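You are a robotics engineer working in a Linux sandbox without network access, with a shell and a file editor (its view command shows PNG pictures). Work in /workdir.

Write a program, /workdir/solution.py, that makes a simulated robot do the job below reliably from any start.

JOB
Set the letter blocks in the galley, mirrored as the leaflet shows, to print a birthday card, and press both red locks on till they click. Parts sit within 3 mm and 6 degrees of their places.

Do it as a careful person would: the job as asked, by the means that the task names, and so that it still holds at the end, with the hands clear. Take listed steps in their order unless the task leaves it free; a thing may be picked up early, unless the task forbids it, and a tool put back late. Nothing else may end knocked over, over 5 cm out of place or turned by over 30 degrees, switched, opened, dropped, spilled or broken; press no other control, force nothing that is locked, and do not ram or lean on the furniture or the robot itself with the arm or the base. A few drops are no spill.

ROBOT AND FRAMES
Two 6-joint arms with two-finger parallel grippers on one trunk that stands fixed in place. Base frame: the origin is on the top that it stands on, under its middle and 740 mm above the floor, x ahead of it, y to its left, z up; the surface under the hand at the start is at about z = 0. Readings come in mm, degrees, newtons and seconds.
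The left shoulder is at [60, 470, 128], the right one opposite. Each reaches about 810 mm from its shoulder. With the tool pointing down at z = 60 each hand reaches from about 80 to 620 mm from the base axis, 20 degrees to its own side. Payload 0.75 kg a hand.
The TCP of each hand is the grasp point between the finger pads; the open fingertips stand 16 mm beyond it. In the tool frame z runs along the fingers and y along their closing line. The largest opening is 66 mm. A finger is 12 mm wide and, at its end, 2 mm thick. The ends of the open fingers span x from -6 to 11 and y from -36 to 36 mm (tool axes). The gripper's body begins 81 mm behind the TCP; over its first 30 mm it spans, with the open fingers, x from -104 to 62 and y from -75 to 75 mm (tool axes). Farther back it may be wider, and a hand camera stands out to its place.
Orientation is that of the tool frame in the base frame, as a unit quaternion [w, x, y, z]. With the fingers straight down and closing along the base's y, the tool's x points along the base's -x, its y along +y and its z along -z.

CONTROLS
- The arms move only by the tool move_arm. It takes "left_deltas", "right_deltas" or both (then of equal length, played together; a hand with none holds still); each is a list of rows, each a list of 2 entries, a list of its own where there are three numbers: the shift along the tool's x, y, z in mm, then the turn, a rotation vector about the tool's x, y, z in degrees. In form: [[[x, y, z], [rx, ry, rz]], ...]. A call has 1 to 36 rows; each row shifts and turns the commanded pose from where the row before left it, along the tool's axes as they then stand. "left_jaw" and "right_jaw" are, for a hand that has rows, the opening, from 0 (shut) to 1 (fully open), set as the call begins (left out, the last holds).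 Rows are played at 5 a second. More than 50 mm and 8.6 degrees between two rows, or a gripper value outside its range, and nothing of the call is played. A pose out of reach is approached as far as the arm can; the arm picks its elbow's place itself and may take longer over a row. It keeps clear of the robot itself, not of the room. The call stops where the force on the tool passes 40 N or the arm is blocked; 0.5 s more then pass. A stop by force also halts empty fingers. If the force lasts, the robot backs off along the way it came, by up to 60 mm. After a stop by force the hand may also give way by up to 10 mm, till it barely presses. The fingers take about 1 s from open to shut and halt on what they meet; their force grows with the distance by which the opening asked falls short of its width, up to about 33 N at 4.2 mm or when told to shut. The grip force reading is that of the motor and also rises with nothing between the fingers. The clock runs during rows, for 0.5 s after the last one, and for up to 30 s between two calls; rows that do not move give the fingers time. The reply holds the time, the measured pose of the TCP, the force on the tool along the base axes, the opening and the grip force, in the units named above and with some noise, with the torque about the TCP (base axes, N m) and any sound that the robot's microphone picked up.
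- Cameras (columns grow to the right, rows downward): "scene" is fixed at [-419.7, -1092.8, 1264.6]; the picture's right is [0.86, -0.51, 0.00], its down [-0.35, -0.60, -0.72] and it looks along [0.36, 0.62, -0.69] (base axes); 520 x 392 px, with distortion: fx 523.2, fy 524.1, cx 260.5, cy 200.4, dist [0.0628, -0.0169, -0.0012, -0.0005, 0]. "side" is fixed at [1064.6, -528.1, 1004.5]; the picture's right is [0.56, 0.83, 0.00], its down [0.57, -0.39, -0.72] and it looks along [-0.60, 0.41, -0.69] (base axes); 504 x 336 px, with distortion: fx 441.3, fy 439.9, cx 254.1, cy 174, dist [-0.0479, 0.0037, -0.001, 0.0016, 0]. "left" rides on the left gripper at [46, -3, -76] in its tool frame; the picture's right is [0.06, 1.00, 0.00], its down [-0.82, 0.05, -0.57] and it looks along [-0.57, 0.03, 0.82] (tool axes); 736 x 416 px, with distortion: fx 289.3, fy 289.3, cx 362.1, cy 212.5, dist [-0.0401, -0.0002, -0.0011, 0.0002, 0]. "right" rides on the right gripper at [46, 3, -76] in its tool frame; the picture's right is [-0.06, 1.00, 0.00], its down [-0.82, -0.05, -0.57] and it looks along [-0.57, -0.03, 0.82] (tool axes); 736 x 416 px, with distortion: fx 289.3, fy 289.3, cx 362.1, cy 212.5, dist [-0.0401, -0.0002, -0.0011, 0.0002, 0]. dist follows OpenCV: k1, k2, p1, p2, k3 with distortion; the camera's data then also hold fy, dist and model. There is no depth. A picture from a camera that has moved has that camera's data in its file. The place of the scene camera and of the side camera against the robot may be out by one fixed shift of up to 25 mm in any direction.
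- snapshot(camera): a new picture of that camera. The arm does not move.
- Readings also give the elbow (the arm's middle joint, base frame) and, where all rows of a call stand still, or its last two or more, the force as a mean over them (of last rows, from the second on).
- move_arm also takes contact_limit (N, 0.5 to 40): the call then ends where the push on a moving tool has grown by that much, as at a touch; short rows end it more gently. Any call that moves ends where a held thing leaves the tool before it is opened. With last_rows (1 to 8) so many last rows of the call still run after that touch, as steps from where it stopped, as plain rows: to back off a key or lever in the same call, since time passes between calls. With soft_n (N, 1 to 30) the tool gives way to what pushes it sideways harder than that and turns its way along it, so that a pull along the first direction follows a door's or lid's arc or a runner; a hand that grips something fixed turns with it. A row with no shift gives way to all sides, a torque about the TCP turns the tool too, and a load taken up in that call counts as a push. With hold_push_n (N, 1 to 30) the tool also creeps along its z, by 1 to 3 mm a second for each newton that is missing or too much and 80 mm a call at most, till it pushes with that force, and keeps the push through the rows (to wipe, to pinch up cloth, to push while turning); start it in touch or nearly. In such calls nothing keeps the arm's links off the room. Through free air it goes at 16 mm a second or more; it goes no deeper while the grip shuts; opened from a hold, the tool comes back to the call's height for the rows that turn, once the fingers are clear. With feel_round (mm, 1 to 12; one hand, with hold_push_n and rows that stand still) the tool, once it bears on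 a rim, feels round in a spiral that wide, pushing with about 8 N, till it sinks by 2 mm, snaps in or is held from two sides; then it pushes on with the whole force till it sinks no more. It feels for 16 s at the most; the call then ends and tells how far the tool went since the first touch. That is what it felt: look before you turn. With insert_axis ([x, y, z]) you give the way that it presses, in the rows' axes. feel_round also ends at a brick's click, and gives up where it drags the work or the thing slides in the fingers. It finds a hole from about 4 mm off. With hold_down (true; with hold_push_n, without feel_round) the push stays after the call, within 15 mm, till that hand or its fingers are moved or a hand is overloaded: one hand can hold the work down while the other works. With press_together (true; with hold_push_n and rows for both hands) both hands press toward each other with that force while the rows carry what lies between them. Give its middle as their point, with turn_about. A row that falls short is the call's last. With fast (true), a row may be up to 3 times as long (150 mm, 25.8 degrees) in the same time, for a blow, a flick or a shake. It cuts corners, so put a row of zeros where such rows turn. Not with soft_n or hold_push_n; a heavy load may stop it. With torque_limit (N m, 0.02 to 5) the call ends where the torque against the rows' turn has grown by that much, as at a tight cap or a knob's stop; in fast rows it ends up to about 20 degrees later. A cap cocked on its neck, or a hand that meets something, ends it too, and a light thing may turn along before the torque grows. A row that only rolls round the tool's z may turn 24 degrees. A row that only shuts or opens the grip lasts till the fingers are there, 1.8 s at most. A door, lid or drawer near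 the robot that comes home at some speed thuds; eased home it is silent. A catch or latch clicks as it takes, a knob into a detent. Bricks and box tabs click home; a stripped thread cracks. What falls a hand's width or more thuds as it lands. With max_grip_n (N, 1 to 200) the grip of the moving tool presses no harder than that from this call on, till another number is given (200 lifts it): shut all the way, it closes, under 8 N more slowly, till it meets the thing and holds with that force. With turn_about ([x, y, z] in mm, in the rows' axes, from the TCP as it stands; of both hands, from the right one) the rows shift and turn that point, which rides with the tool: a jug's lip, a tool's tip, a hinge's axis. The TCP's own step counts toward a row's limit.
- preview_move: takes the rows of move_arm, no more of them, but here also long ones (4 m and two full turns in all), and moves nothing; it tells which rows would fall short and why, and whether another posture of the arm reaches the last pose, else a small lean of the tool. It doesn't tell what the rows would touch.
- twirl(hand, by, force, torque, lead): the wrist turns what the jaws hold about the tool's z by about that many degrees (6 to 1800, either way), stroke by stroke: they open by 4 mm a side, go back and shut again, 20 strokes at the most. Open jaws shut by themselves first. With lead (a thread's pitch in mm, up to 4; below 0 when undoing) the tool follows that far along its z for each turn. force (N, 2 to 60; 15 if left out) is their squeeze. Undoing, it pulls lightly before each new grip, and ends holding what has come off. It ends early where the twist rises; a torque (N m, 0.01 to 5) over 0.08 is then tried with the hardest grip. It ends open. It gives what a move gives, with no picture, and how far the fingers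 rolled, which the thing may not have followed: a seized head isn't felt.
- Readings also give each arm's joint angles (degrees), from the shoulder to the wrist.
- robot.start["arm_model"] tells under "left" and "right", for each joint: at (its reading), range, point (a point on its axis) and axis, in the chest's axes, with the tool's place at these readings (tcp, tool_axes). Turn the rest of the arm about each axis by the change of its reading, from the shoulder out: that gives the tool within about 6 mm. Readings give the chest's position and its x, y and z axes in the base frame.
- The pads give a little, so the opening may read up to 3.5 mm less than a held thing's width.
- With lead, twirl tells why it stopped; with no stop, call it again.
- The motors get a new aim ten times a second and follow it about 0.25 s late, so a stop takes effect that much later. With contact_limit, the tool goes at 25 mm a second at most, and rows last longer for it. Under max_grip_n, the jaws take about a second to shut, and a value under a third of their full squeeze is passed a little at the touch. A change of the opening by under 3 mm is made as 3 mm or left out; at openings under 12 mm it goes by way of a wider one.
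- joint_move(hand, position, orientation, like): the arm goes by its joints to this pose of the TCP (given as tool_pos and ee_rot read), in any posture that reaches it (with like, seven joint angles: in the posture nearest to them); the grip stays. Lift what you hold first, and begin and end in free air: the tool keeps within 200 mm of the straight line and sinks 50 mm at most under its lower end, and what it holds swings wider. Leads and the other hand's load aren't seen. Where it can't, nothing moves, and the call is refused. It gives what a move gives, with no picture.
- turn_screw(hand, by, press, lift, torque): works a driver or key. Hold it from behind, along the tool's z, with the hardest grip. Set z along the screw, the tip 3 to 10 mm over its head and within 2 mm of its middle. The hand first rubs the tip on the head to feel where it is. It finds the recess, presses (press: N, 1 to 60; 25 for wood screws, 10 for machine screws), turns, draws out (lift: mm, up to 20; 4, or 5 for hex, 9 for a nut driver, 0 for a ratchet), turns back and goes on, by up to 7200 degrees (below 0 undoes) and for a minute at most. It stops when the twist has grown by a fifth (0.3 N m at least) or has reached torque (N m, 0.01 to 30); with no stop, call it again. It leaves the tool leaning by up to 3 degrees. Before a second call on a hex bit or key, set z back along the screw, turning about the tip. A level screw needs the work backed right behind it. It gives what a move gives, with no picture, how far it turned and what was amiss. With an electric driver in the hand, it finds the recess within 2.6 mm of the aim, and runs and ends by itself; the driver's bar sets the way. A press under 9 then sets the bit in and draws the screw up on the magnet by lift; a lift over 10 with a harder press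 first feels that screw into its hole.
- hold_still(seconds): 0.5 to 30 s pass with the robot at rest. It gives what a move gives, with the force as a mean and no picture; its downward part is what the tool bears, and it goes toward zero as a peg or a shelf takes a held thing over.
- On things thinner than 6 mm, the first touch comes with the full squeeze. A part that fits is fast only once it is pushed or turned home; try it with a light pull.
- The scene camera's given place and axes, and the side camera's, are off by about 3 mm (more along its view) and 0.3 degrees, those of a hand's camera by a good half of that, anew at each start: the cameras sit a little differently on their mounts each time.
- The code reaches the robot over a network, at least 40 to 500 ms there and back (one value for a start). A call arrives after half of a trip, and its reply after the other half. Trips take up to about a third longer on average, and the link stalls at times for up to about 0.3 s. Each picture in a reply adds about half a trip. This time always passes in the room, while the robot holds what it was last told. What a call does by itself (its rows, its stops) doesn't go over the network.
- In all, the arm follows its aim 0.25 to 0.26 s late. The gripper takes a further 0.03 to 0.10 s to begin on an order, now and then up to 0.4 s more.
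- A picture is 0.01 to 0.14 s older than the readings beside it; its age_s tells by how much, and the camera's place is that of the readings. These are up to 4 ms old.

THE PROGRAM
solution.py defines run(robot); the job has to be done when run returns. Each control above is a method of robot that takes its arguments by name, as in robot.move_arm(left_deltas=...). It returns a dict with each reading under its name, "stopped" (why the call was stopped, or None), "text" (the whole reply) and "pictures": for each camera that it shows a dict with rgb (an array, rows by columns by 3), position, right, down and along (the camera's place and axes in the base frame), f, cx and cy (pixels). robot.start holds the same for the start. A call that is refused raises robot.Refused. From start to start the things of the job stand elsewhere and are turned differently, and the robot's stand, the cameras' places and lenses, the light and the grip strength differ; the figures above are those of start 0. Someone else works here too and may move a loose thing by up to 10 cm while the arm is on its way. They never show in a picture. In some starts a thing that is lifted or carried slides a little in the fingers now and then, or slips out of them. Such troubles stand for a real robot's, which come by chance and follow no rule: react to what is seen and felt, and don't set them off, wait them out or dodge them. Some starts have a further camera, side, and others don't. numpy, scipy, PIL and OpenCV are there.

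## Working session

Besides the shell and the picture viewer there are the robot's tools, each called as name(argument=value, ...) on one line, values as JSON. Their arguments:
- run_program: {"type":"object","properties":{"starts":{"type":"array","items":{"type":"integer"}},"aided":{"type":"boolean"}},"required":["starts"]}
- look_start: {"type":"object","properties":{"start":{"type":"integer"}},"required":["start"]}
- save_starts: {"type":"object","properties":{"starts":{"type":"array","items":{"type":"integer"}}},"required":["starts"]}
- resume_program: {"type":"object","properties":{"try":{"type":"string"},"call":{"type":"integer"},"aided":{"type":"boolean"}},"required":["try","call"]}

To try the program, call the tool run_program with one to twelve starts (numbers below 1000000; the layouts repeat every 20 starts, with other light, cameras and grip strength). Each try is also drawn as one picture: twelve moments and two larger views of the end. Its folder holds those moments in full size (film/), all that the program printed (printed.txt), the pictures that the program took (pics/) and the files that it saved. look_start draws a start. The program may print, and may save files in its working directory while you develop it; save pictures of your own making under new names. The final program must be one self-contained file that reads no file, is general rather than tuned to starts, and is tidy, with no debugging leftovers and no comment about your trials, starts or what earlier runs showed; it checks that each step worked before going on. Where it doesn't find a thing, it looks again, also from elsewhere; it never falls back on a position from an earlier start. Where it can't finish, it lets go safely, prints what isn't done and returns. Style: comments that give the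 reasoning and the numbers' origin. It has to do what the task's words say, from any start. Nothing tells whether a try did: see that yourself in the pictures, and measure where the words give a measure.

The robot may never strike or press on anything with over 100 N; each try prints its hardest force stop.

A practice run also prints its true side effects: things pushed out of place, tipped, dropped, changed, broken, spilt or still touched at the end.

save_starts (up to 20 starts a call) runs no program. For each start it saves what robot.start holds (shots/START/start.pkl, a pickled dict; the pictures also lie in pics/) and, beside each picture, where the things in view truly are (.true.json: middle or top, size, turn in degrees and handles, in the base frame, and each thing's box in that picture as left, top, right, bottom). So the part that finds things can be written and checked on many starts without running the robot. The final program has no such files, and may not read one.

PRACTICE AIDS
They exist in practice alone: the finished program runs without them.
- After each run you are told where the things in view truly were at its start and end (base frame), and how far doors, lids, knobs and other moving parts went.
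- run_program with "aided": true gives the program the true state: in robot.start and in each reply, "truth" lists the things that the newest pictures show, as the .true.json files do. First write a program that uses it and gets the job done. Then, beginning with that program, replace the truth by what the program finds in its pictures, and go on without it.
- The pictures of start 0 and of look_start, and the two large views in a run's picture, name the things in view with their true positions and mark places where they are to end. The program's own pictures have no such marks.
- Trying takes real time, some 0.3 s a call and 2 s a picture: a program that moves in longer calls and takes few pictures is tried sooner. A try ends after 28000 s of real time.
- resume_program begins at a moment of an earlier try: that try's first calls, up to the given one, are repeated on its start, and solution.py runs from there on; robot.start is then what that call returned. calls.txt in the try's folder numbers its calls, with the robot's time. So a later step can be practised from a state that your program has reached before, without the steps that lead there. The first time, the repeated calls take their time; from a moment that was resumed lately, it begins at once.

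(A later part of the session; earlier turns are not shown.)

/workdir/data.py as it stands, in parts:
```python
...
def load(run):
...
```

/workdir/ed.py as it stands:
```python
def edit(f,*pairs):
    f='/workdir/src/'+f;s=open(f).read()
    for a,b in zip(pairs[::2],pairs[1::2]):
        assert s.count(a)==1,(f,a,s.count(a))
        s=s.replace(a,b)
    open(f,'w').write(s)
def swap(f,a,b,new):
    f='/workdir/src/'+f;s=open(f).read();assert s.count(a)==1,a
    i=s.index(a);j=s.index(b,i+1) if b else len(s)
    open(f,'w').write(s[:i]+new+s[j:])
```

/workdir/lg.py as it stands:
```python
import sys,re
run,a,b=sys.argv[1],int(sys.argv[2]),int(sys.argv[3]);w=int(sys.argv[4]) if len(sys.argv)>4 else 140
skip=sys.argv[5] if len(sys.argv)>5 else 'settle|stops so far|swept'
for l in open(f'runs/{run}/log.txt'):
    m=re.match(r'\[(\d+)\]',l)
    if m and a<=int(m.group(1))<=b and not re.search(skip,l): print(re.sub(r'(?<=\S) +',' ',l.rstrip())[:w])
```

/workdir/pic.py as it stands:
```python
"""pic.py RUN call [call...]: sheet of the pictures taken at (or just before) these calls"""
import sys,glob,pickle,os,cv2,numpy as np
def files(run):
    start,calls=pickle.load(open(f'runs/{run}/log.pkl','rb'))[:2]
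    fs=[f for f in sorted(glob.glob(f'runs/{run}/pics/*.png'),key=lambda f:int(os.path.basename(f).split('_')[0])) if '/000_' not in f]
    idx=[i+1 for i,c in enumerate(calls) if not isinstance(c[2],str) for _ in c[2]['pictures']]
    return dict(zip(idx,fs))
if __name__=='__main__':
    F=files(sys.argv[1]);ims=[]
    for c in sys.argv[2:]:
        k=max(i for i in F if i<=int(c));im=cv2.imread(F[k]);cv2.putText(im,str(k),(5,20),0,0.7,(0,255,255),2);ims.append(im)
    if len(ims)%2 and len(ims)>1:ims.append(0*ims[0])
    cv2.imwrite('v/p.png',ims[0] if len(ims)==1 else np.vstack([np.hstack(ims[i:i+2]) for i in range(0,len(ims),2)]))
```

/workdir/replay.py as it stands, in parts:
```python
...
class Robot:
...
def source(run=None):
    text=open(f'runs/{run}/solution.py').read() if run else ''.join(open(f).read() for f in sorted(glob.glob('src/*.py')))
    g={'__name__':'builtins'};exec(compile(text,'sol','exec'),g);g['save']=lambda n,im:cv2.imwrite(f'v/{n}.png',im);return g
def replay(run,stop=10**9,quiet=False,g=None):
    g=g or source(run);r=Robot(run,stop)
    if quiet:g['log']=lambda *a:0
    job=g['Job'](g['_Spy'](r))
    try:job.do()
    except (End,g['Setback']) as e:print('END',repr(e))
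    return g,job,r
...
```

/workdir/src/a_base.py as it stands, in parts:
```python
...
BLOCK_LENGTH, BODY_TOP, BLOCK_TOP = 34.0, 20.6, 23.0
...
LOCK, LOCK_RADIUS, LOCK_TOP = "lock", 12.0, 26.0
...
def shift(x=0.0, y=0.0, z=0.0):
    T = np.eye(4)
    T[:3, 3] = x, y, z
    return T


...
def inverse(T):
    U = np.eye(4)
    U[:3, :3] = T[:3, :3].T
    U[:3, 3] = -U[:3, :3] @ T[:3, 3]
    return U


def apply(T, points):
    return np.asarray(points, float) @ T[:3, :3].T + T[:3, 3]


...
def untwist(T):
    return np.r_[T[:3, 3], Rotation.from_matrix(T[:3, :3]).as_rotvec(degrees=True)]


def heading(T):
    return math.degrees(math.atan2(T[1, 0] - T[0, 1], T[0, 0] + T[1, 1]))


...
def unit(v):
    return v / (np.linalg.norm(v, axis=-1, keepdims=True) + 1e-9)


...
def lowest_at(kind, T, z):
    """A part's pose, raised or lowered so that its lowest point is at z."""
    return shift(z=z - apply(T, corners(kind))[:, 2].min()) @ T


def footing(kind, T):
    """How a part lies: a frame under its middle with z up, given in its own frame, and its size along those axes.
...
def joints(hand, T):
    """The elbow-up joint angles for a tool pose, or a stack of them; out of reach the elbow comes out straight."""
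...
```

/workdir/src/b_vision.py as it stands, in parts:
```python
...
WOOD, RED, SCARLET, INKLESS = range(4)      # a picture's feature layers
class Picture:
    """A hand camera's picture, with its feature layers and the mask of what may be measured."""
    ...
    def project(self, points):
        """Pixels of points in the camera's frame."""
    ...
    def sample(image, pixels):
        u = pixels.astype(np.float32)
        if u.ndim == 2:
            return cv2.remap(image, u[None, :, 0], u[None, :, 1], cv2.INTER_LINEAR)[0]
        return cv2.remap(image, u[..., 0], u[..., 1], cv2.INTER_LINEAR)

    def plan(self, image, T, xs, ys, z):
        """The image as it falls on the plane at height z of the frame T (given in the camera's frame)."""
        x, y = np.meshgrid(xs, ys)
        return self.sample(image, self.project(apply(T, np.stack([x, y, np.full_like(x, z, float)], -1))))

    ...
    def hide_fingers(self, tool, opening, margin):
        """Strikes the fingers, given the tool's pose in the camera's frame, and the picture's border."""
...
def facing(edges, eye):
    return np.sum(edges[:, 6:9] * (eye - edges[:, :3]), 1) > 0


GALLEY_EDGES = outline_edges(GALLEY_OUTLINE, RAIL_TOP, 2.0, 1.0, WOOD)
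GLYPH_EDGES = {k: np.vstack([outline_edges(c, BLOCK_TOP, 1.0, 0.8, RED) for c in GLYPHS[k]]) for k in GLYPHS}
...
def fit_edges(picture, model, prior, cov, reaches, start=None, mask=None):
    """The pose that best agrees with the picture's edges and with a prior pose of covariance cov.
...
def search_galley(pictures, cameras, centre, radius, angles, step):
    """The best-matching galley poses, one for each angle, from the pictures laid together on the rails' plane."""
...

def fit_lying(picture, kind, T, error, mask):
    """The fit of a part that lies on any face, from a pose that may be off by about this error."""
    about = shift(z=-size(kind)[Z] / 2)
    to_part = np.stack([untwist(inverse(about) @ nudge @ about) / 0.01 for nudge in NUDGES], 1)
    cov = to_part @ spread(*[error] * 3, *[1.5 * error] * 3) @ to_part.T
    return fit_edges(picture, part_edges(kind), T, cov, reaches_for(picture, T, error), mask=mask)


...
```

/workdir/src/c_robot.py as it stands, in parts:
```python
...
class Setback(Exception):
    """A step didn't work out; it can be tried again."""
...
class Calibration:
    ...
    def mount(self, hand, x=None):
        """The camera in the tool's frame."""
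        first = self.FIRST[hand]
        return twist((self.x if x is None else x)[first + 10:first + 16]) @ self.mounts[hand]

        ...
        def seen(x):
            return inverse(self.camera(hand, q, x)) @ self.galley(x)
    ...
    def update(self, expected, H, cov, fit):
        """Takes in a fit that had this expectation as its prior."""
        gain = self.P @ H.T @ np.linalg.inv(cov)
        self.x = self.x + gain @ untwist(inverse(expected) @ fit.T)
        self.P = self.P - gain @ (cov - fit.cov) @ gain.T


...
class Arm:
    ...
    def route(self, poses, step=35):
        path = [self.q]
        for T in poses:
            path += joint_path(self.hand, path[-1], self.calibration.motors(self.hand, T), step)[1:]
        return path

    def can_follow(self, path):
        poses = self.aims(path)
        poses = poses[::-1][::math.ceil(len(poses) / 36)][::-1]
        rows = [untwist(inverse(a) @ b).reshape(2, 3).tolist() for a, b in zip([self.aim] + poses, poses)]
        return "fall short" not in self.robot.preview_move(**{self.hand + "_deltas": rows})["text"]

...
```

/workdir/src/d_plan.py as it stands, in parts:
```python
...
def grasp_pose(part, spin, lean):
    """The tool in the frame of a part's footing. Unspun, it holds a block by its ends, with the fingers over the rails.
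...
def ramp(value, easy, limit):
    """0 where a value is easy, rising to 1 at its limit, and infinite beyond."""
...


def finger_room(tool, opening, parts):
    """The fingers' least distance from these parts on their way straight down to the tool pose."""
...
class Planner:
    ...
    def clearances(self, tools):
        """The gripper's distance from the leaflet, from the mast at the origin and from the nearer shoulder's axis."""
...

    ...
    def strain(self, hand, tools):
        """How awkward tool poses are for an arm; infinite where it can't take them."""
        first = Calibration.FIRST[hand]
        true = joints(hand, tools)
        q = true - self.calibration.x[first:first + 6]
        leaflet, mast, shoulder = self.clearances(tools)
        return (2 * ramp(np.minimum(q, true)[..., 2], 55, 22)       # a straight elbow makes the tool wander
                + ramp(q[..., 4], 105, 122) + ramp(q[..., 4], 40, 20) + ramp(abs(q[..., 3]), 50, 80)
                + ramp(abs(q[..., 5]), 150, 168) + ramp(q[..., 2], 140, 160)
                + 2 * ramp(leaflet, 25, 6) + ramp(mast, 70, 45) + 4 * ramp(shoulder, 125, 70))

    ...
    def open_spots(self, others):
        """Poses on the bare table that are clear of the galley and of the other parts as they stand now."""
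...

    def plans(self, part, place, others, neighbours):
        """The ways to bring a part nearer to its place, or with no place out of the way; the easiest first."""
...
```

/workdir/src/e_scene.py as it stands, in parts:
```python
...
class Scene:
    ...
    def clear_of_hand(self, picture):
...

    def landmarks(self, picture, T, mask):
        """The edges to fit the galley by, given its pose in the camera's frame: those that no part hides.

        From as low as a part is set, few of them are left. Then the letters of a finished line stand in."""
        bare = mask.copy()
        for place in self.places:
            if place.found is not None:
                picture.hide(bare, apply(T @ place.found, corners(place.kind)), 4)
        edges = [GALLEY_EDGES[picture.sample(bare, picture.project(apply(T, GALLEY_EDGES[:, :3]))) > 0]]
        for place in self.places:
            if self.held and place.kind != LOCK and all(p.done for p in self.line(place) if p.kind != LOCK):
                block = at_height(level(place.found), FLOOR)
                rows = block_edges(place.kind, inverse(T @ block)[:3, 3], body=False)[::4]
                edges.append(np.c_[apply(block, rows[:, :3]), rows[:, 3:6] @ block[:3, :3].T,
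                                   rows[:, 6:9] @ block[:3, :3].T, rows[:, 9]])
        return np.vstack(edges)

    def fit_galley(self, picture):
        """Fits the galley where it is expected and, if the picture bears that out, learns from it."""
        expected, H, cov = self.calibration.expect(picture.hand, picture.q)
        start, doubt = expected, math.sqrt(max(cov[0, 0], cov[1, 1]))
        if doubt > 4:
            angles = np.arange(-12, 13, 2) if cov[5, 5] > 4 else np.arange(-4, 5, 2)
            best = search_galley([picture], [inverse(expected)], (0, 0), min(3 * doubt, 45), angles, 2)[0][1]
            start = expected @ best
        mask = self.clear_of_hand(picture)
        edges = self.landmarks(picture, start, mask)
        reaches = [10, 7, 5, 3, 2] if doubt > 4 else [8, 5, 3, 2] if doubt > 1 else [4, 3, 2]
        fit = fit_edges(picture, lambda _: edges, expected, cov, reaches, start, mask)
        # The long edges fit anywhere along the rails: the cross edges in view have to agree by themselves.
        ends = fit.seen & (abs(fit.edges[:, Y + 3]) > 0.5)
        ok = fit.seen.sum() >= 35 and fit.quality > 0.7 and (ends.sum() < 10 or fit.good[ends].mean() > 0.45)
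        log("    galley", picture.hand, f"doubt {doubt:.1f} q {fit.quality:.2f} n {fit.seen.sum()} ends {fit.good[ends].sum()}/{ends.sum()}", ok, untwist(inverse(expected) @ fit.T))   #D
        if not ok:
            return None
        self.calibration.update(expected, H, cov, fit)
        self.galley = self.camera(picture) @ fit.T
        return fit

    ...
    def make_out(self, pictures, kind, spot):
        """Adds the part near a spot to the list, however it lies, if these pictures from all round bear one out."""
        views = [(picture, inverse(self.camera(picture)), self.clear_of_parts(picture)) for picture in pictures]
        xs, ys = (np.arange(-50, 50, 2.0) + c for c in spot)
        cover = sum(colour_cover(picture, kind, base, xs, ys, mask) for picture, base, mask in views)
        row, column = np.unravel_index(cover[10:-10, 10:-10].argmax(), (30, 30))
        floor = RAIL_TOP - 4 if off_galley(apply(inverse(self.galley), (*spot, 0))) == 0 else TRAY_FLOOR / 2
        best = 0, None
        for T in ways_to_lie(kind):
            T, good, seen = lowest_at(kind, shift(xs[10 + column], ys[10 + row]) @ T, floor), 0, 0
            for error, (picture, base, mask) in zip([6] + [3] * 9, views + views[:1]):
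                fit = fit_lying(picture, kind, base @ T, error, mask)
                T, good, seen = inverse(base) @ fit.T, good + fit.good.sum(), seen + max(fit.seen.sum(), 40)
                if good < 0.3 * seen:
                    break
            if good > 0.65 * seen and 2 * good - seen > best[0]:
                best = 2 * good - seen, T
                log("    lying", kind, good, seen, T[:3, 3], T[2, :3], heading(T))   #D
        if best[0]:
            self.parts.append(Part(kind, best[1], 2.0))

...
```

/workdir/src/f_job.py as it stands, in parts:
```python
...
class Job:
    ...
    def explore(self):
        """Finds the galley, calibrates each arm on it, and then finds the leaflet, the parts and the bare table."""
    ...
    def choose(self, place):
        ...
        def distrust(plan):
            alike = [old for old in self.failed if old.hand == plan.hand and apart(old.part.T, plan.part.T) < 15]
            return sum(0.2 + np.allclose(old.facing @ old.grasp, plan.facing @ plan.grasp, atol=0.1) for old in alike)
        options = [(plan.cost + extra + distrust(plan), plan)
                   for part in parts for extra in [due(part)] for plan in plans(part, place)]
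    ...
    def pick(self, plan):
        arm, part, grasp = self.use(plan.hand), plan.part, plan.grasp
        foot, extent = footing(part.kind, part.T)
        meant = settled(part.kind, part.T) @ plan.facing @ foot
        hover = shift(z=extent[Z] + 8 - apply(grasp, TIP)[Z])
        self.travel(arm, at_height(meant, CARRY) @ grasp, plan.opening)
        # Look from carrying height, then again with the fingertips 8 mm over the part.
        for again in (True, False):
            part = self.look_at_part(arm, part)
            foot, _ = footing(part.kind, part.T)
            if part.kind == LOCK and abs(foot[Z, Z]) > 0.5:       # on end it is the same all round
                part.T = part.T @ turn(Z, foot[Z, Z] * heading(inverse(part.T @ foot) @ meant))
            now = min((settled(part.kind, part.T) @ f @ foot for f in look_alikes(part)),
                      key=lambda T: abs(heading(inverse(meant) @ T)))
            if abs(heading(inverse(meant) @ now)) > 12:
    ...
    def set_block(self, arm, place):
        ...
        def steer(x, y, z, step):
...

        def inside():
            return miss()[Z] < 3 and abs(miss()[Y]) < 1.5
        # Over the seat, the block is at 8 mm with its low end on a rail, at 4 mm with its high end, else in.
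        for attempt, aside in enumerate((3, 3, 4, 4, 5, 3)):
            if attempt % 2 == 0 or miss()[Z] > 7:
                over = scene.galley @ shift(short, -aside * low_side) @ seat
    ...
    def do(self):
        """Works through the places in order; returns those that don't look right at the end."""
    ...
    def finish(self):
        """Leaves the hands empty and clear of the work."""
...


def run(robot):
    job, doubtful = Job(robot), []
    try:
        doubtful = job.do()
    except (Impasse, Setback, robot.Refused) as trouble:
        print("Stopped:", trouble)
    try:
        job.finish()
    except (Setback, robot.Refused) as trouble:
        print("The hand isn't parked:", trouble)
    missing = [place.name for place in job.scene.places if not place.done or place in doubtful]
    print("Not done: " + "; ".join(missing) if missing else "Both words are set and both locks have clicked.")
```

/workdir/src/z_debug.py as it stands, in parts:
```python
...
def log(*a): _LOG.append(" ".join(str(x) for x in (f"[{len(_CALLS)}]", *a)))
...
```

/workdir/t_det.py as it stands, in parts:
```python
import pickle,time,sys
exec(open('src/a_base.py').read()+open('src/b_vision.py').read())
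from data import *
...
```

```bash
cd /workdir && python3 lg.py 016_start23 0 93 175 'settle|stops so|swept|parts' | cut -c1-175; python3 lg.py 016_start23 613 1000 130 'settle|stops so|swept|galley (l|r)' | head -40; python3 pic.py 016_start23 604 607 610 613
```

```text
[26] galley left doubt 42.5 q 0.97 n 444 ends 14/14 True [-3.97 -0.2 4.27 -1.8 1.01 1.32]
[26] galley left doubt 3.8 q 0.89 n 376 ends 22/22 True [ 0.51 0.03 -1.23 -0.08 0.12 -0.07]
[26] galley left doubt 1.8 q 1.00 n 247 ends 89/89 True [ 0.15 0.19 0.52 0.01 -0.04 0.04]
[26] galley guess [ 335. -123.] -14.999999999999996 1011 125
[26] galley left doubt 42.5 q 0.96 n 363 ends 0/0 True [ 3.9 2.03 3.98 1.9 -1.01 1.36]
[26] galley left doubt 33.8 q 0.75 n 421 ends 1/17 False [42.07 -0.36 -0.92 -0.01 -0.33 -0.29]
[26] galley left doubt 35.2 q 0.75 n 225 ends 12/12 True [-6.63 0.39 0.6 0.06 0.1 0.05]
[26] galley left doubt 3.0 q 0.63 n 115 ends 35/76 False [ 4.26 -1.33 -1.13 0.16 -0.23 -0.1 ]
[26] galley guess [ 329. -120.] 165.0 0 12
[26] galley left doubt 41.2 q 0.06 n 539 ends 22/103 False [-15.11 -25.6 9.51 -1.82 -1.36 10.64]
[26] galley left doubt 40.5 q 0.17 n 544 ends 63/110 False [-10.32 -33. 13.18 -1.54 1.18 -4.23]
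[26] galley left doubt 43.3 q 0.23 n 560 ends 9/22 False [-43.2 -11.44 -4.94 -2.25 -3.24 9.55]
[26] galley left doubt 41.6 q 0.11 n 442 ends 15/33 False [-31.84 -49.27 18.79 3.51 1.82 -1.5 ]
[26] galley guess [422. -30.] -100.0 0 0
[29] galley left doubt 1.5 q 0.87 n 327 ends 11/11 True [-1.54 1.61 0.53 0.24 -0.1 -0.08]
[32] galley left doubt 1.1 q 1.00 n 391 ends 77/77 True [ 2.16 1.01 -3.98 0.08 0.37 -0.08]
[36] galley left doubt 1.0 q 1.00 n 340 ends 16/16 True [ 0.72 -0.8 0.59 -0.26 -0.23 -0.08]
[39] galley left doubt 0.6 q 0.96 n 590 ends 38/38 True [-0.28 -0.26 -0.2 0.22 -0.18 -0.1 ]
[39] galley left doubt 26.4 q 0.75 n 553 ends 25/36 True [-10.7 11.5 11.93 3.19 -2.19 2.4 ]
[39] galley left doubt 2.6 q 0.19 n 418 ends 0/0 False [ 2.84 -3.44 3.87 -0.57 -0.82 -0.09]
[39] galley left doubt 1.9 q 0.04 n 345 ends 6/49 False [ 1.16 -0.06 1.4 -0.01 -0.49 -0.01]
[39] galley left doubt 2.8 q 0.10 n 326 ends 9/22 False [-3.95 -2.66 -0.76 -0.38 0.64 -0.1 ]
[39] galley left doubt 1.2 q 0.16 n 339 ends 0/16 False [ 0.38 0.41 -5.84 0.37 1.07 0.37]
[39] galley left doubt 1.7 q 0.37 n 320 ends 12/15 False [-3.6 -3.04 -1.06 -0.29 0.78 -0.33]
[39] galley left doubt 2.9 q 0.35 n 280 ends 64/93 False [-2.42 -3.09 3.97 -0.64 0.5 -0.36]
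[39] galley left doubt 3.9 q 0.55 n 161 ends 8/22 False [-2.84 -0.63 -6.96 0.81 0.69 0.03]
[39] galley left doubt 3.5 q 0.10 n 91 ends 3/21 False [ 1.06 -0.18 2.07 -0.07 -0.25 0.02]
[39] calibration left [ 1.49 -2.77 -2.28 -1.78 -0.32 4.12 0.3 0.31 -0.26 0.31 -0.53 -0.67 0.7 0.24 0.15 0.03] [ 332.2 -111.2 -13.87]
[65] galley right doubt 26.9 q 1.00 n 789 ends 115/115 True [ 20.84 -10.33 -3.61 -2.81 -1.92 2.67]
[65] galley right doubt 2.6 q 1.00 n 789 ends 115/115 True [-0.34 -0.69 -0.97 -0.25 -0.06 -0.04]
[65] galley right doubt 1.0 q 1.00 n 631 ends 93/93 True [-0.88 -0.49 0.12 0.04 0.12 0.07]
[65] galley right doubt 0.9 q 1.00 n 362 ends 93/93 True [-0.92 0.17 0.77 0.03 0.11 0.01]
[68] galley right doubt 0.8 q 0.93 n 431 ends 56/56 True [ 0.45 1.15 1.47 0.46 0.04 -0.04]
[71] galley right doubt 0.8 q 0.99 n 564 ends 47/47 True [ 2.43 0.73 0.67 -0.02 -0.38 -0.04]
[74] galley right doubt 1.0 q 1.00 n 409 ends 22/22 True [ 2.12 -1.56 -0.09 -0.19 -0.42 -0.15]
[78] galley right doubt 0.6 q 0.99 n 502 ends 61/61 True [-0.24 -0.35 -0.55 -0.15 -0.36 -0.11]
[78] galley right doubt 26.4 q 1.00 n 789 ends 115/115 True [-0.36 -0.41 -0.29 -0.03 -0.03 0.03]
[78] galley right doubt 1.2 q 1.00 n 789 ends 115/115 True [-0.15 -0.32 -0.09 -0.13 -0.1 -0.03]
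[78] galley right doubt 1.0 q 1.00 n 629 ends 93/93 True [ 0.04 0.29 0.2 0.1 -0.02 0.07]
[78] galley right doubt 0.9 q 0.99 n 567 ends 48/48 True [ 1.88 0.38 0.7 0.05 -0.27 -0.11]
[78] galley right doubt 1.3 q 0.99 n 502 ends 61/61 True [ 1.18 -0.75 -0.53 -0.15 -0.57 -0.04]
[78] galley right doubt 0.8 q 0.95 n 426 ends 104/107 True [-0.29 1.39 3.25 0.5 -0.03 0.04]
[78] galley right doubt 0.7 q 0.93 n 431 ends 56/56 True [ 0.42 1.84 1.19 0.44 -0.02 -0.02]
[78] galley right doubt 0.9 q 0.85 n 423 ends 17/17 True [ 0.38 2.14 2.71 0.53 -0.1 0.06]
[78] galley right doubt 0.8 q 0.85 n 414 ends 24/27 True [ 0.82 0.08 0.86 0.17 0.01 -0.12]
[78] galley right doubt 0.7 q 1.00 n 408 ends 22/22 True [ 1.17 -0.55 -0.4 0.04 -0.21 -0.01]
[78] galley right doubt 0.6 q 1.00 n 362 ends 93/93 True [-0.57 0.32 0.51 0.05 0.09 0.02]
[78] galley right doubt 0.7 q 0.93 n 289 ends 93/93 True [-0.47 1.62 1.81 0.37 0.09 0.02]
[78] calibration right [ 0.39 0.39 0.64 2.23 -2.1 2.49 0.32 -0.28 -0.64 0.06 -0.41 1.84 -1.31 0.42 0.19 0.01] [ 339.4 -107.16 -13.3 ]
[78] leaflet [494.4 -0.04 0.57] spots 55
[78] == H, letter 1 of HAPPY left cost 3.58 lean 32 open 48 H [393.49 186.32 -8.39]
[83] part H [ 4.17 16.37 -2.85 1.33 -0.11 3.12] z -11.5 score 1.62
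[85] part H [ 3.21 0.61 -1.27 -0.65 -1.09 0.41] z -12.8 score 1.61
[88] gripped 33.0 34.0
[90] held q 0.22 0.81 [ 1.07 -0.56 -0.07 0.29 2.73 0.15]
[90] in hand [ 0.82 -0.56 1.12 0.29 2.74 0.15]
[93] held q 0.68 0.70 [ 0.14 0.03 -0.13 0.01 -0.28 0. ]
[93] galley left doubt 2.2 q 0.34 n 270 ends 48/76 False [-5.74 1.29 3.25 0.7 -0.04 -0.77]
[93] galley left doubt 8.3 q 0.18 n 251 ends 12/76 False [-2.07 13.59 -1.97 0.05 0.2 3.44]
[93] SETBACK the galley isn't where it was
[613] examine I [ 464.96 -358.72] 4 0
[613] lying I 608 658 [ 456.61 -360.61 8.9 ] [-1. 0. -0.] -1.26935293560362
[613] lying I 667 726 [ 478.29 -361.85 7.04] [-1. 0.01 0.05] 178.71246640531479
[613] lying I 669 726 [ 478.25 -361.83 7.09] [-1. 0.01 0.05] 178.7952062419589
[631] examine I [300.51 92.78] 4 0
[644] examine I [306.51 132.78] 4 0
[657] examine I [370.51 78.78] 4 0
[673] examine I [410.7 100.01] 4 -1
[686] examine I [428.7 136.01] 4 0
[702] examine I [249.88 83.4 ] 4 0
[715] examine I [273.88 115.4 ] 4 -1
[794] examine I [ 383.94 -145.07] 4 0
[843] examine I [289.23 112.84] 4 -1
[856] examine I [307.23 76.84] 4 0
[869] examine I [311.23 146.84] 4 0
[885] examine I [402.78 88.6 ] 4 0
[898] examine I [408.78 128.6 ] 4 -1
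[911] examine I [364.78 74.6 ] 4 0
[930] examine I [236.4 77.47] 4 0
[943] examine I [220.4 173.47] 4 0
[975] examine I [423.24 155.69] 4 0
```

View /workdir/v/p.png

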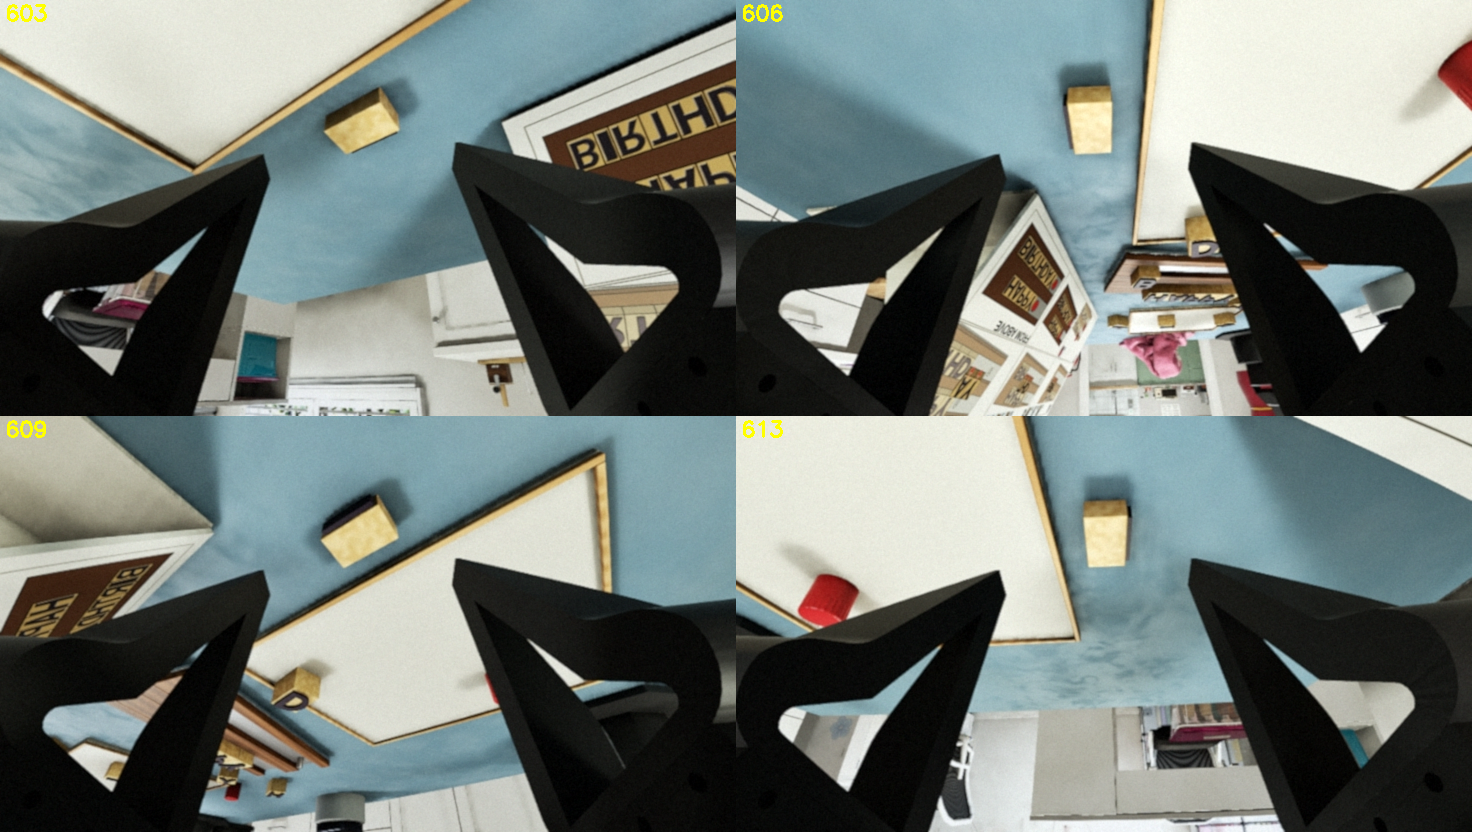

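```bash
cd /workdir && cat > t_dbg.py <<'EOF'
from replay import *
g=source('016_start23');g['log']=lambda *a:0
old=g['Job'].pick
def pick(self,plan):
    n=len(g['_CALLS'])
    if n in(237,279,291,304):
        T=plan.part.T@plan.facing@plan.grasp
        print(n,'q',g['joints'](plan.hand,T).round(),'clear',np.round(self.planner.clearances(T)),'toolx',T[:3,0].round(1),'toolz',T[:3,2].round(2))
    return old(self,plan)
g['Job'].pick=pick
g,job,r=replay('016_start23',stop=614,g=g)
print(len(job.planner.open_spots([p for p in job.scene.parts if p.kind!='I']))//12,[(p.kind,p.T[:2,3].round()) for p in job.scene.parts])
print(job.planner.free_spots.T.astype(int))
EOF
python3 t_dbg.py
```

```text
237 q [ 20.  92. 138.  15.  54.  45.] clear [201. 371. 104.] toolx [-0.8  0.6  0.3] toolz [-0.21  0.15 -0.97]
279 q [ 28.  96. 140.   9.  51.  58.] clear [216. 357. 100.] toolx [-0.8  0.6  0.1] toolz [-0.11  0.07 -0.99]
291 q [  22.   93.  138.   16.   55. -133.] clear [234. 330. 103.] toolx [ 0.8 -0.6 -0.3] toolz [-0.22  0.15 -0.96]
304 q [ 14.  87. 135.  21.  59.  36.] clear [187. 381. 113.] toolx [-0.8  0.5  0.4] toolz [-0.32  0.23 -0.92]
END End('614 move_arm')
40 [('A', array([460., 123.])), ('Y', array([341., 182.])), ('T', array([363., 114.])), ('H', array([381., 175.])), ('R', array([235., 123.])), ('T', array([342., 107.])), ('lock', array([ 291., -394.])), ('H', array([185.,  -1.])), ('T', array([366., 132.])), ('A', array([462., 140.])), ('R', array([248., 143.])), ('lock', array([197.,  83.])), ('Y', array([259.,   8.])), ('Y', array([309., -80.])), ('H', array([162.,  10.])), ('R', array([232., 152.])), ('T', array([351., 145.])), ('D', array([ 379., -239.])), ('A', array([446., 152.])), ('I', array([ 478., -362.]))]
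[[ 184  368  408  140  432  164  160  444  132  140  180  156  132  176  156  128  172  148  140  128  164  344  144  148  124  444  160  164  140  120  164  144  140  164  176  144  116  156  164
   132  188  320  136  208  136  388  292  388  420  420  212  232  264  132  236]
 [   0    0    0    0    0   12  -12   20  -24   24  -24  -36  -48  -48  -60  -72  -76  -84   96  -96 -100    8 -112  120 -124  -20 -128  140 -140 -152 -152  152 -164  164 -172  176 -176 -184  188
  -192 -192    8   48   12   72   12   12  -12  -20   20 -184   16   16  196 -184]]
```

View /workdir/runs/016_start23/film.png

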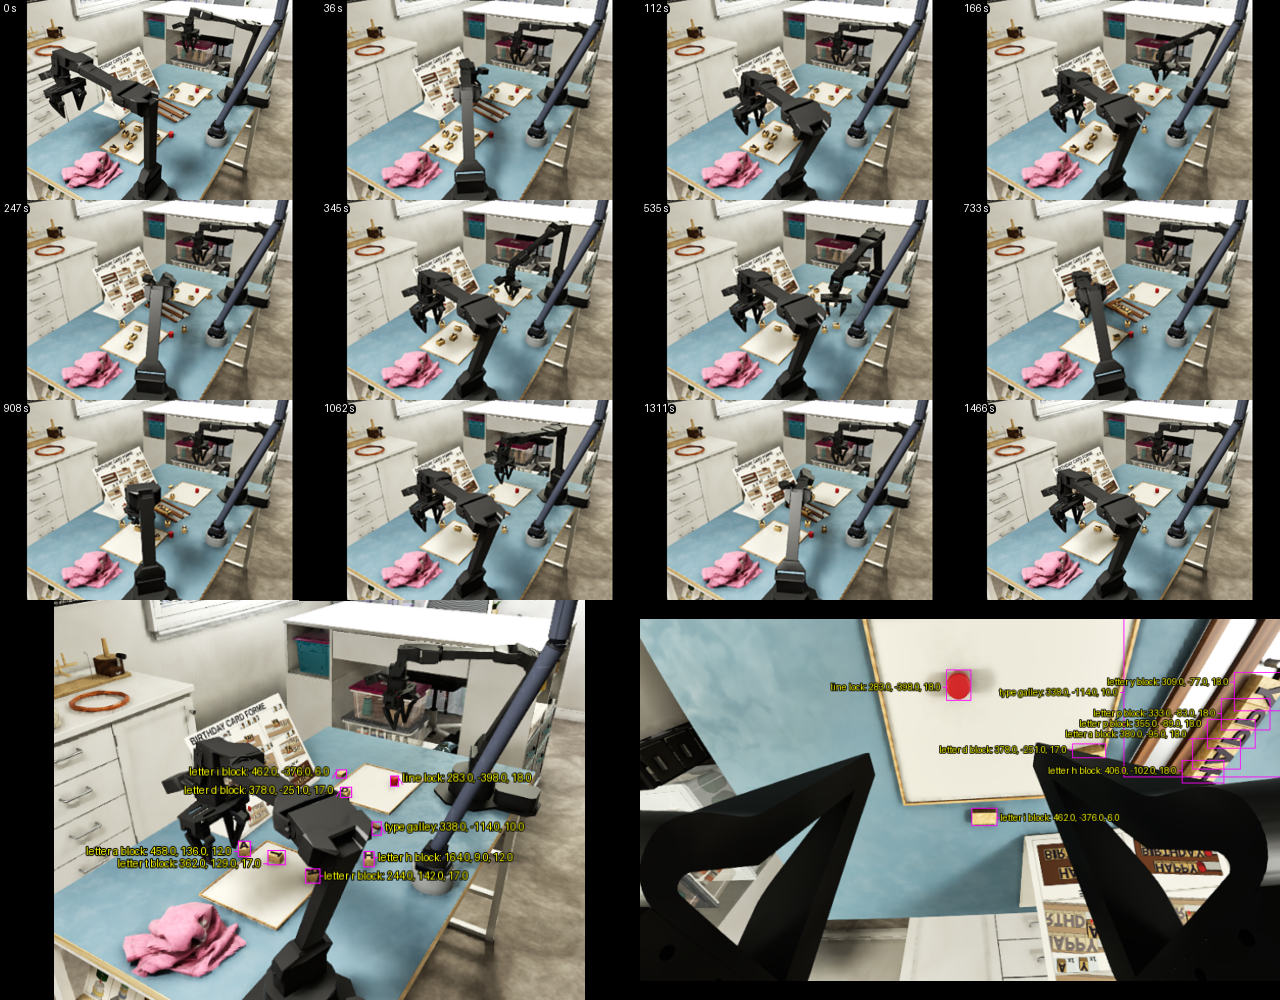

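```bash
cd /workdir && cat > p.py <<'EOF'
from ed import *
swap('e_scene.py','        start, doubt = expected, math.sqrt','        log("    galley"','''        starts, doubt = [expected], math.sqrt(max(cov[0, 0], cov[1, 1]))
        if doubt > 4:
            angles = np.arange(-12, 13, 2) if cov[5, 5] > 4 else np.arange(-4, 5, 2)
            starts.append(expected @ search_galley([picture], [inverse(expected)], (0, 0), min(3 * doubt, 45), angles, 2)[0][1])
        reaches = [10, 7, 5, 3, 2] if doubt > 4 else [8, 5, 3, 2] if doubt > 1 else [4, 3, 2]
        mask = self.clear_of_hand(picture)
        fit = max((fit_edges(picture, lambda _: edges, expected, cov, reaches, start, mask)
                   for start in starts for edges in [self.landmarks(picture, start, mask)]), key=lambda fit: fit.good.sum())
        # The long edges fit anywhere along the rails: the cross edges in view have to agree by themselves.
        ends = fit.seen & (abs(fit.edges[:, Y + 3]) > 0.5)
        ok = (fit.seen.sum() >= 35 and fit.quality > (0.8 if doubt > 10 else 0.7)
              and (ends.sum() < 10 or fit.good[ends].mean() > 0.45))
''')
edit('e_scene.py','''        edges = [GALLEY_EDGES[picture.sample(bare, picture.project(apply(T, GALLEY_EDGES[:, :3]))) > 0]]
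''','''        pixels = picture.project(apply(T, GALLEY_EDGES[:, :3]))
        edges = [GALLEY_EDGES[picture.sample(bare, pixels) == picture.sample(mask, pixels)]]
''',
'''                T, good, seen = inverse(base) @ fit.T, good + fit.good.sum(), seen + max(fit.seen.sum(), 40)
''','''                T, good, seen = inverse(base) @ fit.T, good + fit.good.sum(), seen + max(fit.seen.sum(), 40)
                marked += marking(picture, kind, fit.T)
''','T, good, seen = lowest_at(kind, shift(xs[10 + column], ys[10 + row]) @ T, floor), 0, 0','T, good, seen, marked = lowest_at(kind, shift(xs[10 + column], ys[10 + row]) @ T, floor), 0, 0, 0',
'''            if good > 0.65 * seen and 2 * good - seen > best[0]:
                best = 2 * good - seen, T
                log("    lying", kind, good, seen, T[:3, 3], T[2, :3], heading(T))   #D
''','''            score = good / seen + 0.2 * marked
            if good > 0.65 * seen and score > best[0]:
                best = score, T
                log("    lying", kind, good, seen, f"{marked:.2f}", T[:3, 3], T[2, :3], f"{heading(T):.0f}")   #D
''')
edit('b_vision.py','''def fit_lying(''','''def marking(picture, kind, T):
    """Whether the letter, or a lock's hole, is where this pose has it: from 1 to -1, and 0 if it faces away.

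    A part's outline is the same when it is turned end for end, so only this tells which way it lies."""
    eye = inverse(T)[:3, 3]
    if kind == LOCK:
        points, view = np.array([(x, y, 0) for x in (-1, 1) for y in (-1, 1)]), -unit(eye)[Z]
    else:
        points, view = GLYPH_EDGES[kind][:, :3] - 1.5 * GLYPH_EDGES[kind][:, 6:9], unit(eye - (0, 0, BLOCK_TOP))[Z]
    values = picture.sample(picture.layers, picture.project(apply(T, points)))
    if kind == LOCK:
        around = picture.sample(picture.layers, picture.project(apply(T, 6 * points)))
        dark = values[:, RED] < 0.7 * np.median(around[:, RED])
    else:
        dark = values[:, WOOD] < 0.15 * (values[:, RED] + 10)
    return (2 * dark.mean() - 1) * (view > 0.2)


def fit_lying(''')
edit('c_robot.py','''                return miss
            self.steer(held, goal)
''','''                return miss
            if not self.steer(held, goal):
                raise Setback("the arm can't get there")
''')
edit('d_plan.py','4 * ramp(shoulder, 125, 70)','4 * ramp(shoulder, 135, 75)')
edit('f_job.py','''            return sum(0.2 + np.allclose(old.facing @ old.grasp, plan.facing @ plan.grasp, atol=0.1) for old in alike)
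''','''            turns = [untwist(inverse(old.facing @ old.grasp) @ plan.facing @ plan.grasp)[3:] for old in alike]
            return sum(0.2 + max(0, 1 - np.linalg.norm(angle) / 24) for angle in turns)
''',
'''        # Look from carrying height, then again''','''        if not arm.can_follow(arm.route([shift(z=-3) @ meant @ grasp])):
            raise Setback("the arm can't get down there")
        # Look from carrying height, then again''')
swap('f_job.py','def run(robot):',None,'''def run(robot):
    job, doubtful = Job(robot), []
    try:
        doubtful = job.do()
    except (Impasse, Setback, robot.Refused) as trouble:
        print("Stopped:", trouble)
    finally:
        with suppress(Setback, robot.Refused):
            job.finish()
    missing = [place.name for place in job.scene.places if not place.done or place in doubtful]
    print("Not done: " + "; ".join(missing) if missing else "Both words are set and both locks have clicked.")
''')
EOF
python3 p.py && python3 build.py && cat > t_dbg.py <<'EOF'
from replay import *
from pic import files
from tr import truth
g=source();L=[];g['log']=lambda *a:L.append(' '.join(map(str,a)))
r=Robot('016_start23');job=g['Job'](g['_Spy'](r))
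try:job.explore()
except End as e:print(e)
print(*[l[:150] for l in L if 'False' in l or 'calib' in l][-8:],sep='\n');print(L[-1][:600])
globals().update({k:v for k,v in g.items() if not k.startswith('__')})
def pics(run,calls,job):
    F=files(run);C=pickle.load(open(f'runs/{run}/log.pkl','rb'))[1];out=[]
    for c in calls:
        hand,d=next(iter(C[c-1][2]['pictures'].items()));p=Picture({**d,'rgb':cv2.imread(F[c])[:,:,::-1].copy()});a=job.arms[hand]
        p.q=joints(hand,a.correction@p.read@inverse(job.calibration.mounts[hand]));p.hand=hand;p.hide_fingers(inverse(job.calibration.mount(hand)),66,3);out.append(p)
    return out
import time;t=time.time();L.clear();job.scene.make_out(pics('016_start23',(603,606,609,613),job),'I',(465,-359));print(*L,time.time()-t,sep='\n')
part=job.scene.parts[-1];P=job.planner.plans(part,job.scene.places[6],job.scene.parts[:-1],[])
print([(p.hand,round(p.cost,2),p.tipped) for p in P[:5]])
F,e=footing('I',part.T)
for spin in(0,180,90,270):print(spin,[f"{job.planner.strain('right',part.T@F@grasp_pose(part,spin,l)):.1f}" for l in(-40,-32,-16,0,16,32)],[f"{finger_room(part.T@F@grasp_pose(part,spin,l),42,job.scene.parts[:-1]):.0f}" for l in (0,)])
EOF
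python3 t_dbg.py
```

```text
2037 lines
    galley left doubt 35.1 q 0.76 n 238 ends 18/18 False [-5.37  0.33  1.19  0.01 -0.01 -0.01]
    galley left doubt 33.4 q 0.61 n 128 ends 34/83 False [-0.09 -3.68  1.25 -0.13  0.03 -0.08]
    galley left doubt 41.2 q 0.16 n 637 ends 63/99 False [-18.56 -11.02  13.14   0.24  -6.42  -2.58]
    galley left doubt 40.5 q 0.20 n 502 ends 63/78 False [-15.58 -10.7    8.16   4.26  -6.03   0.72]
    galley left doubt 43.3 q 0.22 n 600 ends 9/35 False [-45.56  -6.56  -9.61  -1.75  -2.34  10.52]
    galley left doubt 41.6 q 0.12 n 461 ends 17/38 False [-31.9  -50.93  19.23   3.28   1.76  -2.26]
calibration left [-0.02  0.16 -0.18  2.42  0.7  -0.11  0.03 -0.02 -0.04  0.44 -0.33 -0.61  0.41  0.08  0.08  0.  ] [ 344.01 -109.18  -13.63]
calibration right [-0.1   0.39  0.64  2.22 -2.1   2.5   0.32 -0.29 -0.63  0.08 -0.43  1.81 -1.32  0.41  0.2   0.01] [ 342.51 -109.62  -13.79]
parts A[362. 314.   5.]/87/1.59 A[459. 142.   1.]/-137/1.60 H[388. 203.   7.]/17/1.60 R[245. 147.   5.]/139/1.64 Y[341. 205.   4.]/-179/1.61 lock[199.  86.   2.]/-0/1.68 T[367. 135.   2.]/95/1.60 Y[321. 266.   3.]/173/1.63 lock[ 291. -395.    1.]/0/1.65 P[ 282. -293.    3.]/60/1.57 P[ 198. -370.    1.]/144/1.57 H[ 299. -448.    6.]/151/1.47 B[ 401. -326.    7.]/-5/1.58 D[ 384. -247.    6.]/11/1.65
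    lying I 608 658 1.00 [ 458.17 -370.02    9.2 ] [-1.    0.   -0.01] -2
    lying I 611 658 1.00 [ 458.17 -370.02    9.19] [-1.    0.   -0.01] -2
2.2953577041625977
[('right', np.float64(2.13), False), ('right', np.float64(2.29), False), ('right', np.float64(2.39), False), ('right', np.float64(2.48), False), ('right', np.float64(2.5), False)]
0 ['inf', 'inf', '0.0', 'inf', 'inf', 'inf'] ['50']
180 ['inf', 'inf', 'inf', '0.8', '0.2', 'inf'] ['49']
90 ['inf', 'inf', '2.0', 'inf', 'inf', 'inf'] ['28']
270 ['inf', 'inf', 'inf', '2.0', 'inf', 'inf'] ['29']
```

run_program(starts=[43,48])

```text
start 43: the program ran to its end; ended at 1697 s after 1149 calls; force stops 1, the hardest at 40 N; side effects: none; picture: runs/017_start43/film.png
truly, at the start (base frame, mm): type galley middle [338.0, -114.0, 10.0], turned -14.0 degrees; letter h block middle [387.0, 197.0, 17.0], turned -164.0 degrees; letter a block middle [362.0, 310.0, 17.0], turned 87.0 degrees; letter p block middle [192.0, -373.0, 12.0], turned 143.0 degrees; letter p block middle [274.0, -298.0, 17.0], turned 59.0 degrees; letter y block middle [318.0, 261.0, 17.0], turned 173.0 degrees; letter b block middle [394.0, -332.0, 17.0], turned -5.0 degrees; letter i block middle [462.0, -376.0, 6.0], turned -40.0 degrees; letter r block middle [244.0, 142.0, 17.0], turned 138.0 degrees; letter t block middle [362.0, 129.0, 17.0], turned 95.0 degrees; letter h block middle [292.0, -451.0, 17.0], turned -30.0 degrees; letter d block middle [378.0, -251.0, 17.0], turned 11.0 degrees; letter a block middle [458.0, 136.0, 12.0], turned -137.0 degrees; letter y block middle [339.0, 198.0, 17.0], turned -179.0 degrees; line lock middle [198.0, 82.0, 13.0], turned 134.0 degrees; line lock middle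 [283.0, -398.0, 18.0], turned -179.0 degrees
truly, at the end (base frame, mm): type galley middle [338.0, -113.0, 10.0], turned -14.0 degrees; letter h block middle [406.0, -100.0, 18.0], turned 166.0 degrees; letter a block middle [380.0, -93.0, 18.0], turned -14.0 degrees; letter p block middle [333.0, -81.0, 18.0], turned -14.0 degrees; letter p block middle [356.0, -87.0, 18.0], turned -14.0 degrees; letter y block middle [309.0, -75.0, 18.0], turned -14.0 degrees; letter b block middle [423.0, -164.0, 18.0], turned -14.0 degrees; letter i block middle [406.0, -160.0, 18.0], turned 166.0 degrees; letter r block middle [388.0, -155.0, 18.0], turned -14.0 degrees; letter t block middle [366.0, -150.0, 18.0], turned -14.0 degrees; letter h block middle [342.0, -144.0, 18.0], turned 166.0 degrees; letter d block middle [317.0, -138.0, 18.0], turned -14.0 degrees; letter a block middle [292.0, -131.0, 18.0], turned -15.0 degrees; letter y block middle [265.0, -125.0, 18.0], turned -15.0 degrees; line lock middle [283.0, -69.0, 19.0], turned 28.0 degrees; line lock middle [238.0, -118.0, 19.0], turned 167.0 degrees
Both words are set and both locks have clicked.
6 setbacks

start 48: the program ran to its end; ended at 1351 s after 815 calls; force stops 3, the hardest at 46 N; side effects: none; picture: runs/017_start48/film.png
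truly, at the start (base frame, mm): type galley middle [289.0, 60.0, 10.0], turned -170.0 degrees; letter h block middle [408.0, 308.0, 12.0], turned -172.0 degrees; letter a block middle [219.0, 369.0, 17.0], turned 167.0 degrees; letter p block middle [230.0, -295.0, 17.0], turned -23.0 degrees; letter p block middle [302.0, -135.0, 17.0], turned -41.0 degrees; letter y block middle [343.0, 427.0, 17.0], turned -91.0 degrees; letter b block middle [260.0, -360.0, 12.0], turned 108.0 degrees; letter i block middle [397.0, -196.0, 12.0], turned -157.0 degrees; letter r block middle [220.0, 256.0, 17.0], turned 24.0 degrees; letter t block middle [199.0, 202.0, 12.0], turned 89.0 degrees; letter h block middle [336.0, -297.0, 17.0], turned 100.0 degrees; letter d block middle [258.0, -186.0, 17.0], turned 5.0 degrees; letter a block middle [274.0, 359.0, 17.0], turned -33.0 degrees; letter y block middle [408.0, 206.0, 12.0], turned 31.0 degrees; line lock middle [272.0, 464.0, 18.0], turned -128.0 degrees; line lock middle [206.0, -158.0, 18.0], turned 146.0 degrees
truly, at the end (base frame, mm): type galley middle [290.0, 60.0, 10.0], turned -170.0 degrees; letter h block middle [273.0, 87.0, 18.0], turned 10.0 degrees; letter a block middle [325.0, 96.0, 18.0], turned -170.0 degrees; letter p block middle [284.0, 29.0, 18.0], turned -170.0 degrees; letter p block middle [307.0, 33.0, 18.0], turned -170.0 degrees; letter y block middle [332.0, 38.0, 18.0], turned -170.0 degrees; letter b block middle [191.0, 72.0, 18.0], turned -170.0 degrees; letter i block middle [209.0, 75.0, 18.0], turned -170.0 degrees; letter r block middle [227.0, 78.0, 18.0], turned -170.0 degrees; letter t block middle [250.0, 82.0, 18.0], turned -170.0 degrees; letter h block middle [233.0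, 20.0, 18.0], turned -170.0 degrees; letter d block middle [299.0, 90.0, 18.0], turned -170.0 degrees; letter a block middle [260.0, 25.0, 18.0], turned -170.0 degrees; letter y block middle [353.0, 101.0, 18.0], turned -170.0 degrees; line lock middle [379.0, 105.0, 19.0], turned 63.0 degrees; line lock middle [358.0, 42.0, 19.0], turned -19.0 degrees
Both words are set and both locks have clicked.
0 setbacks
```

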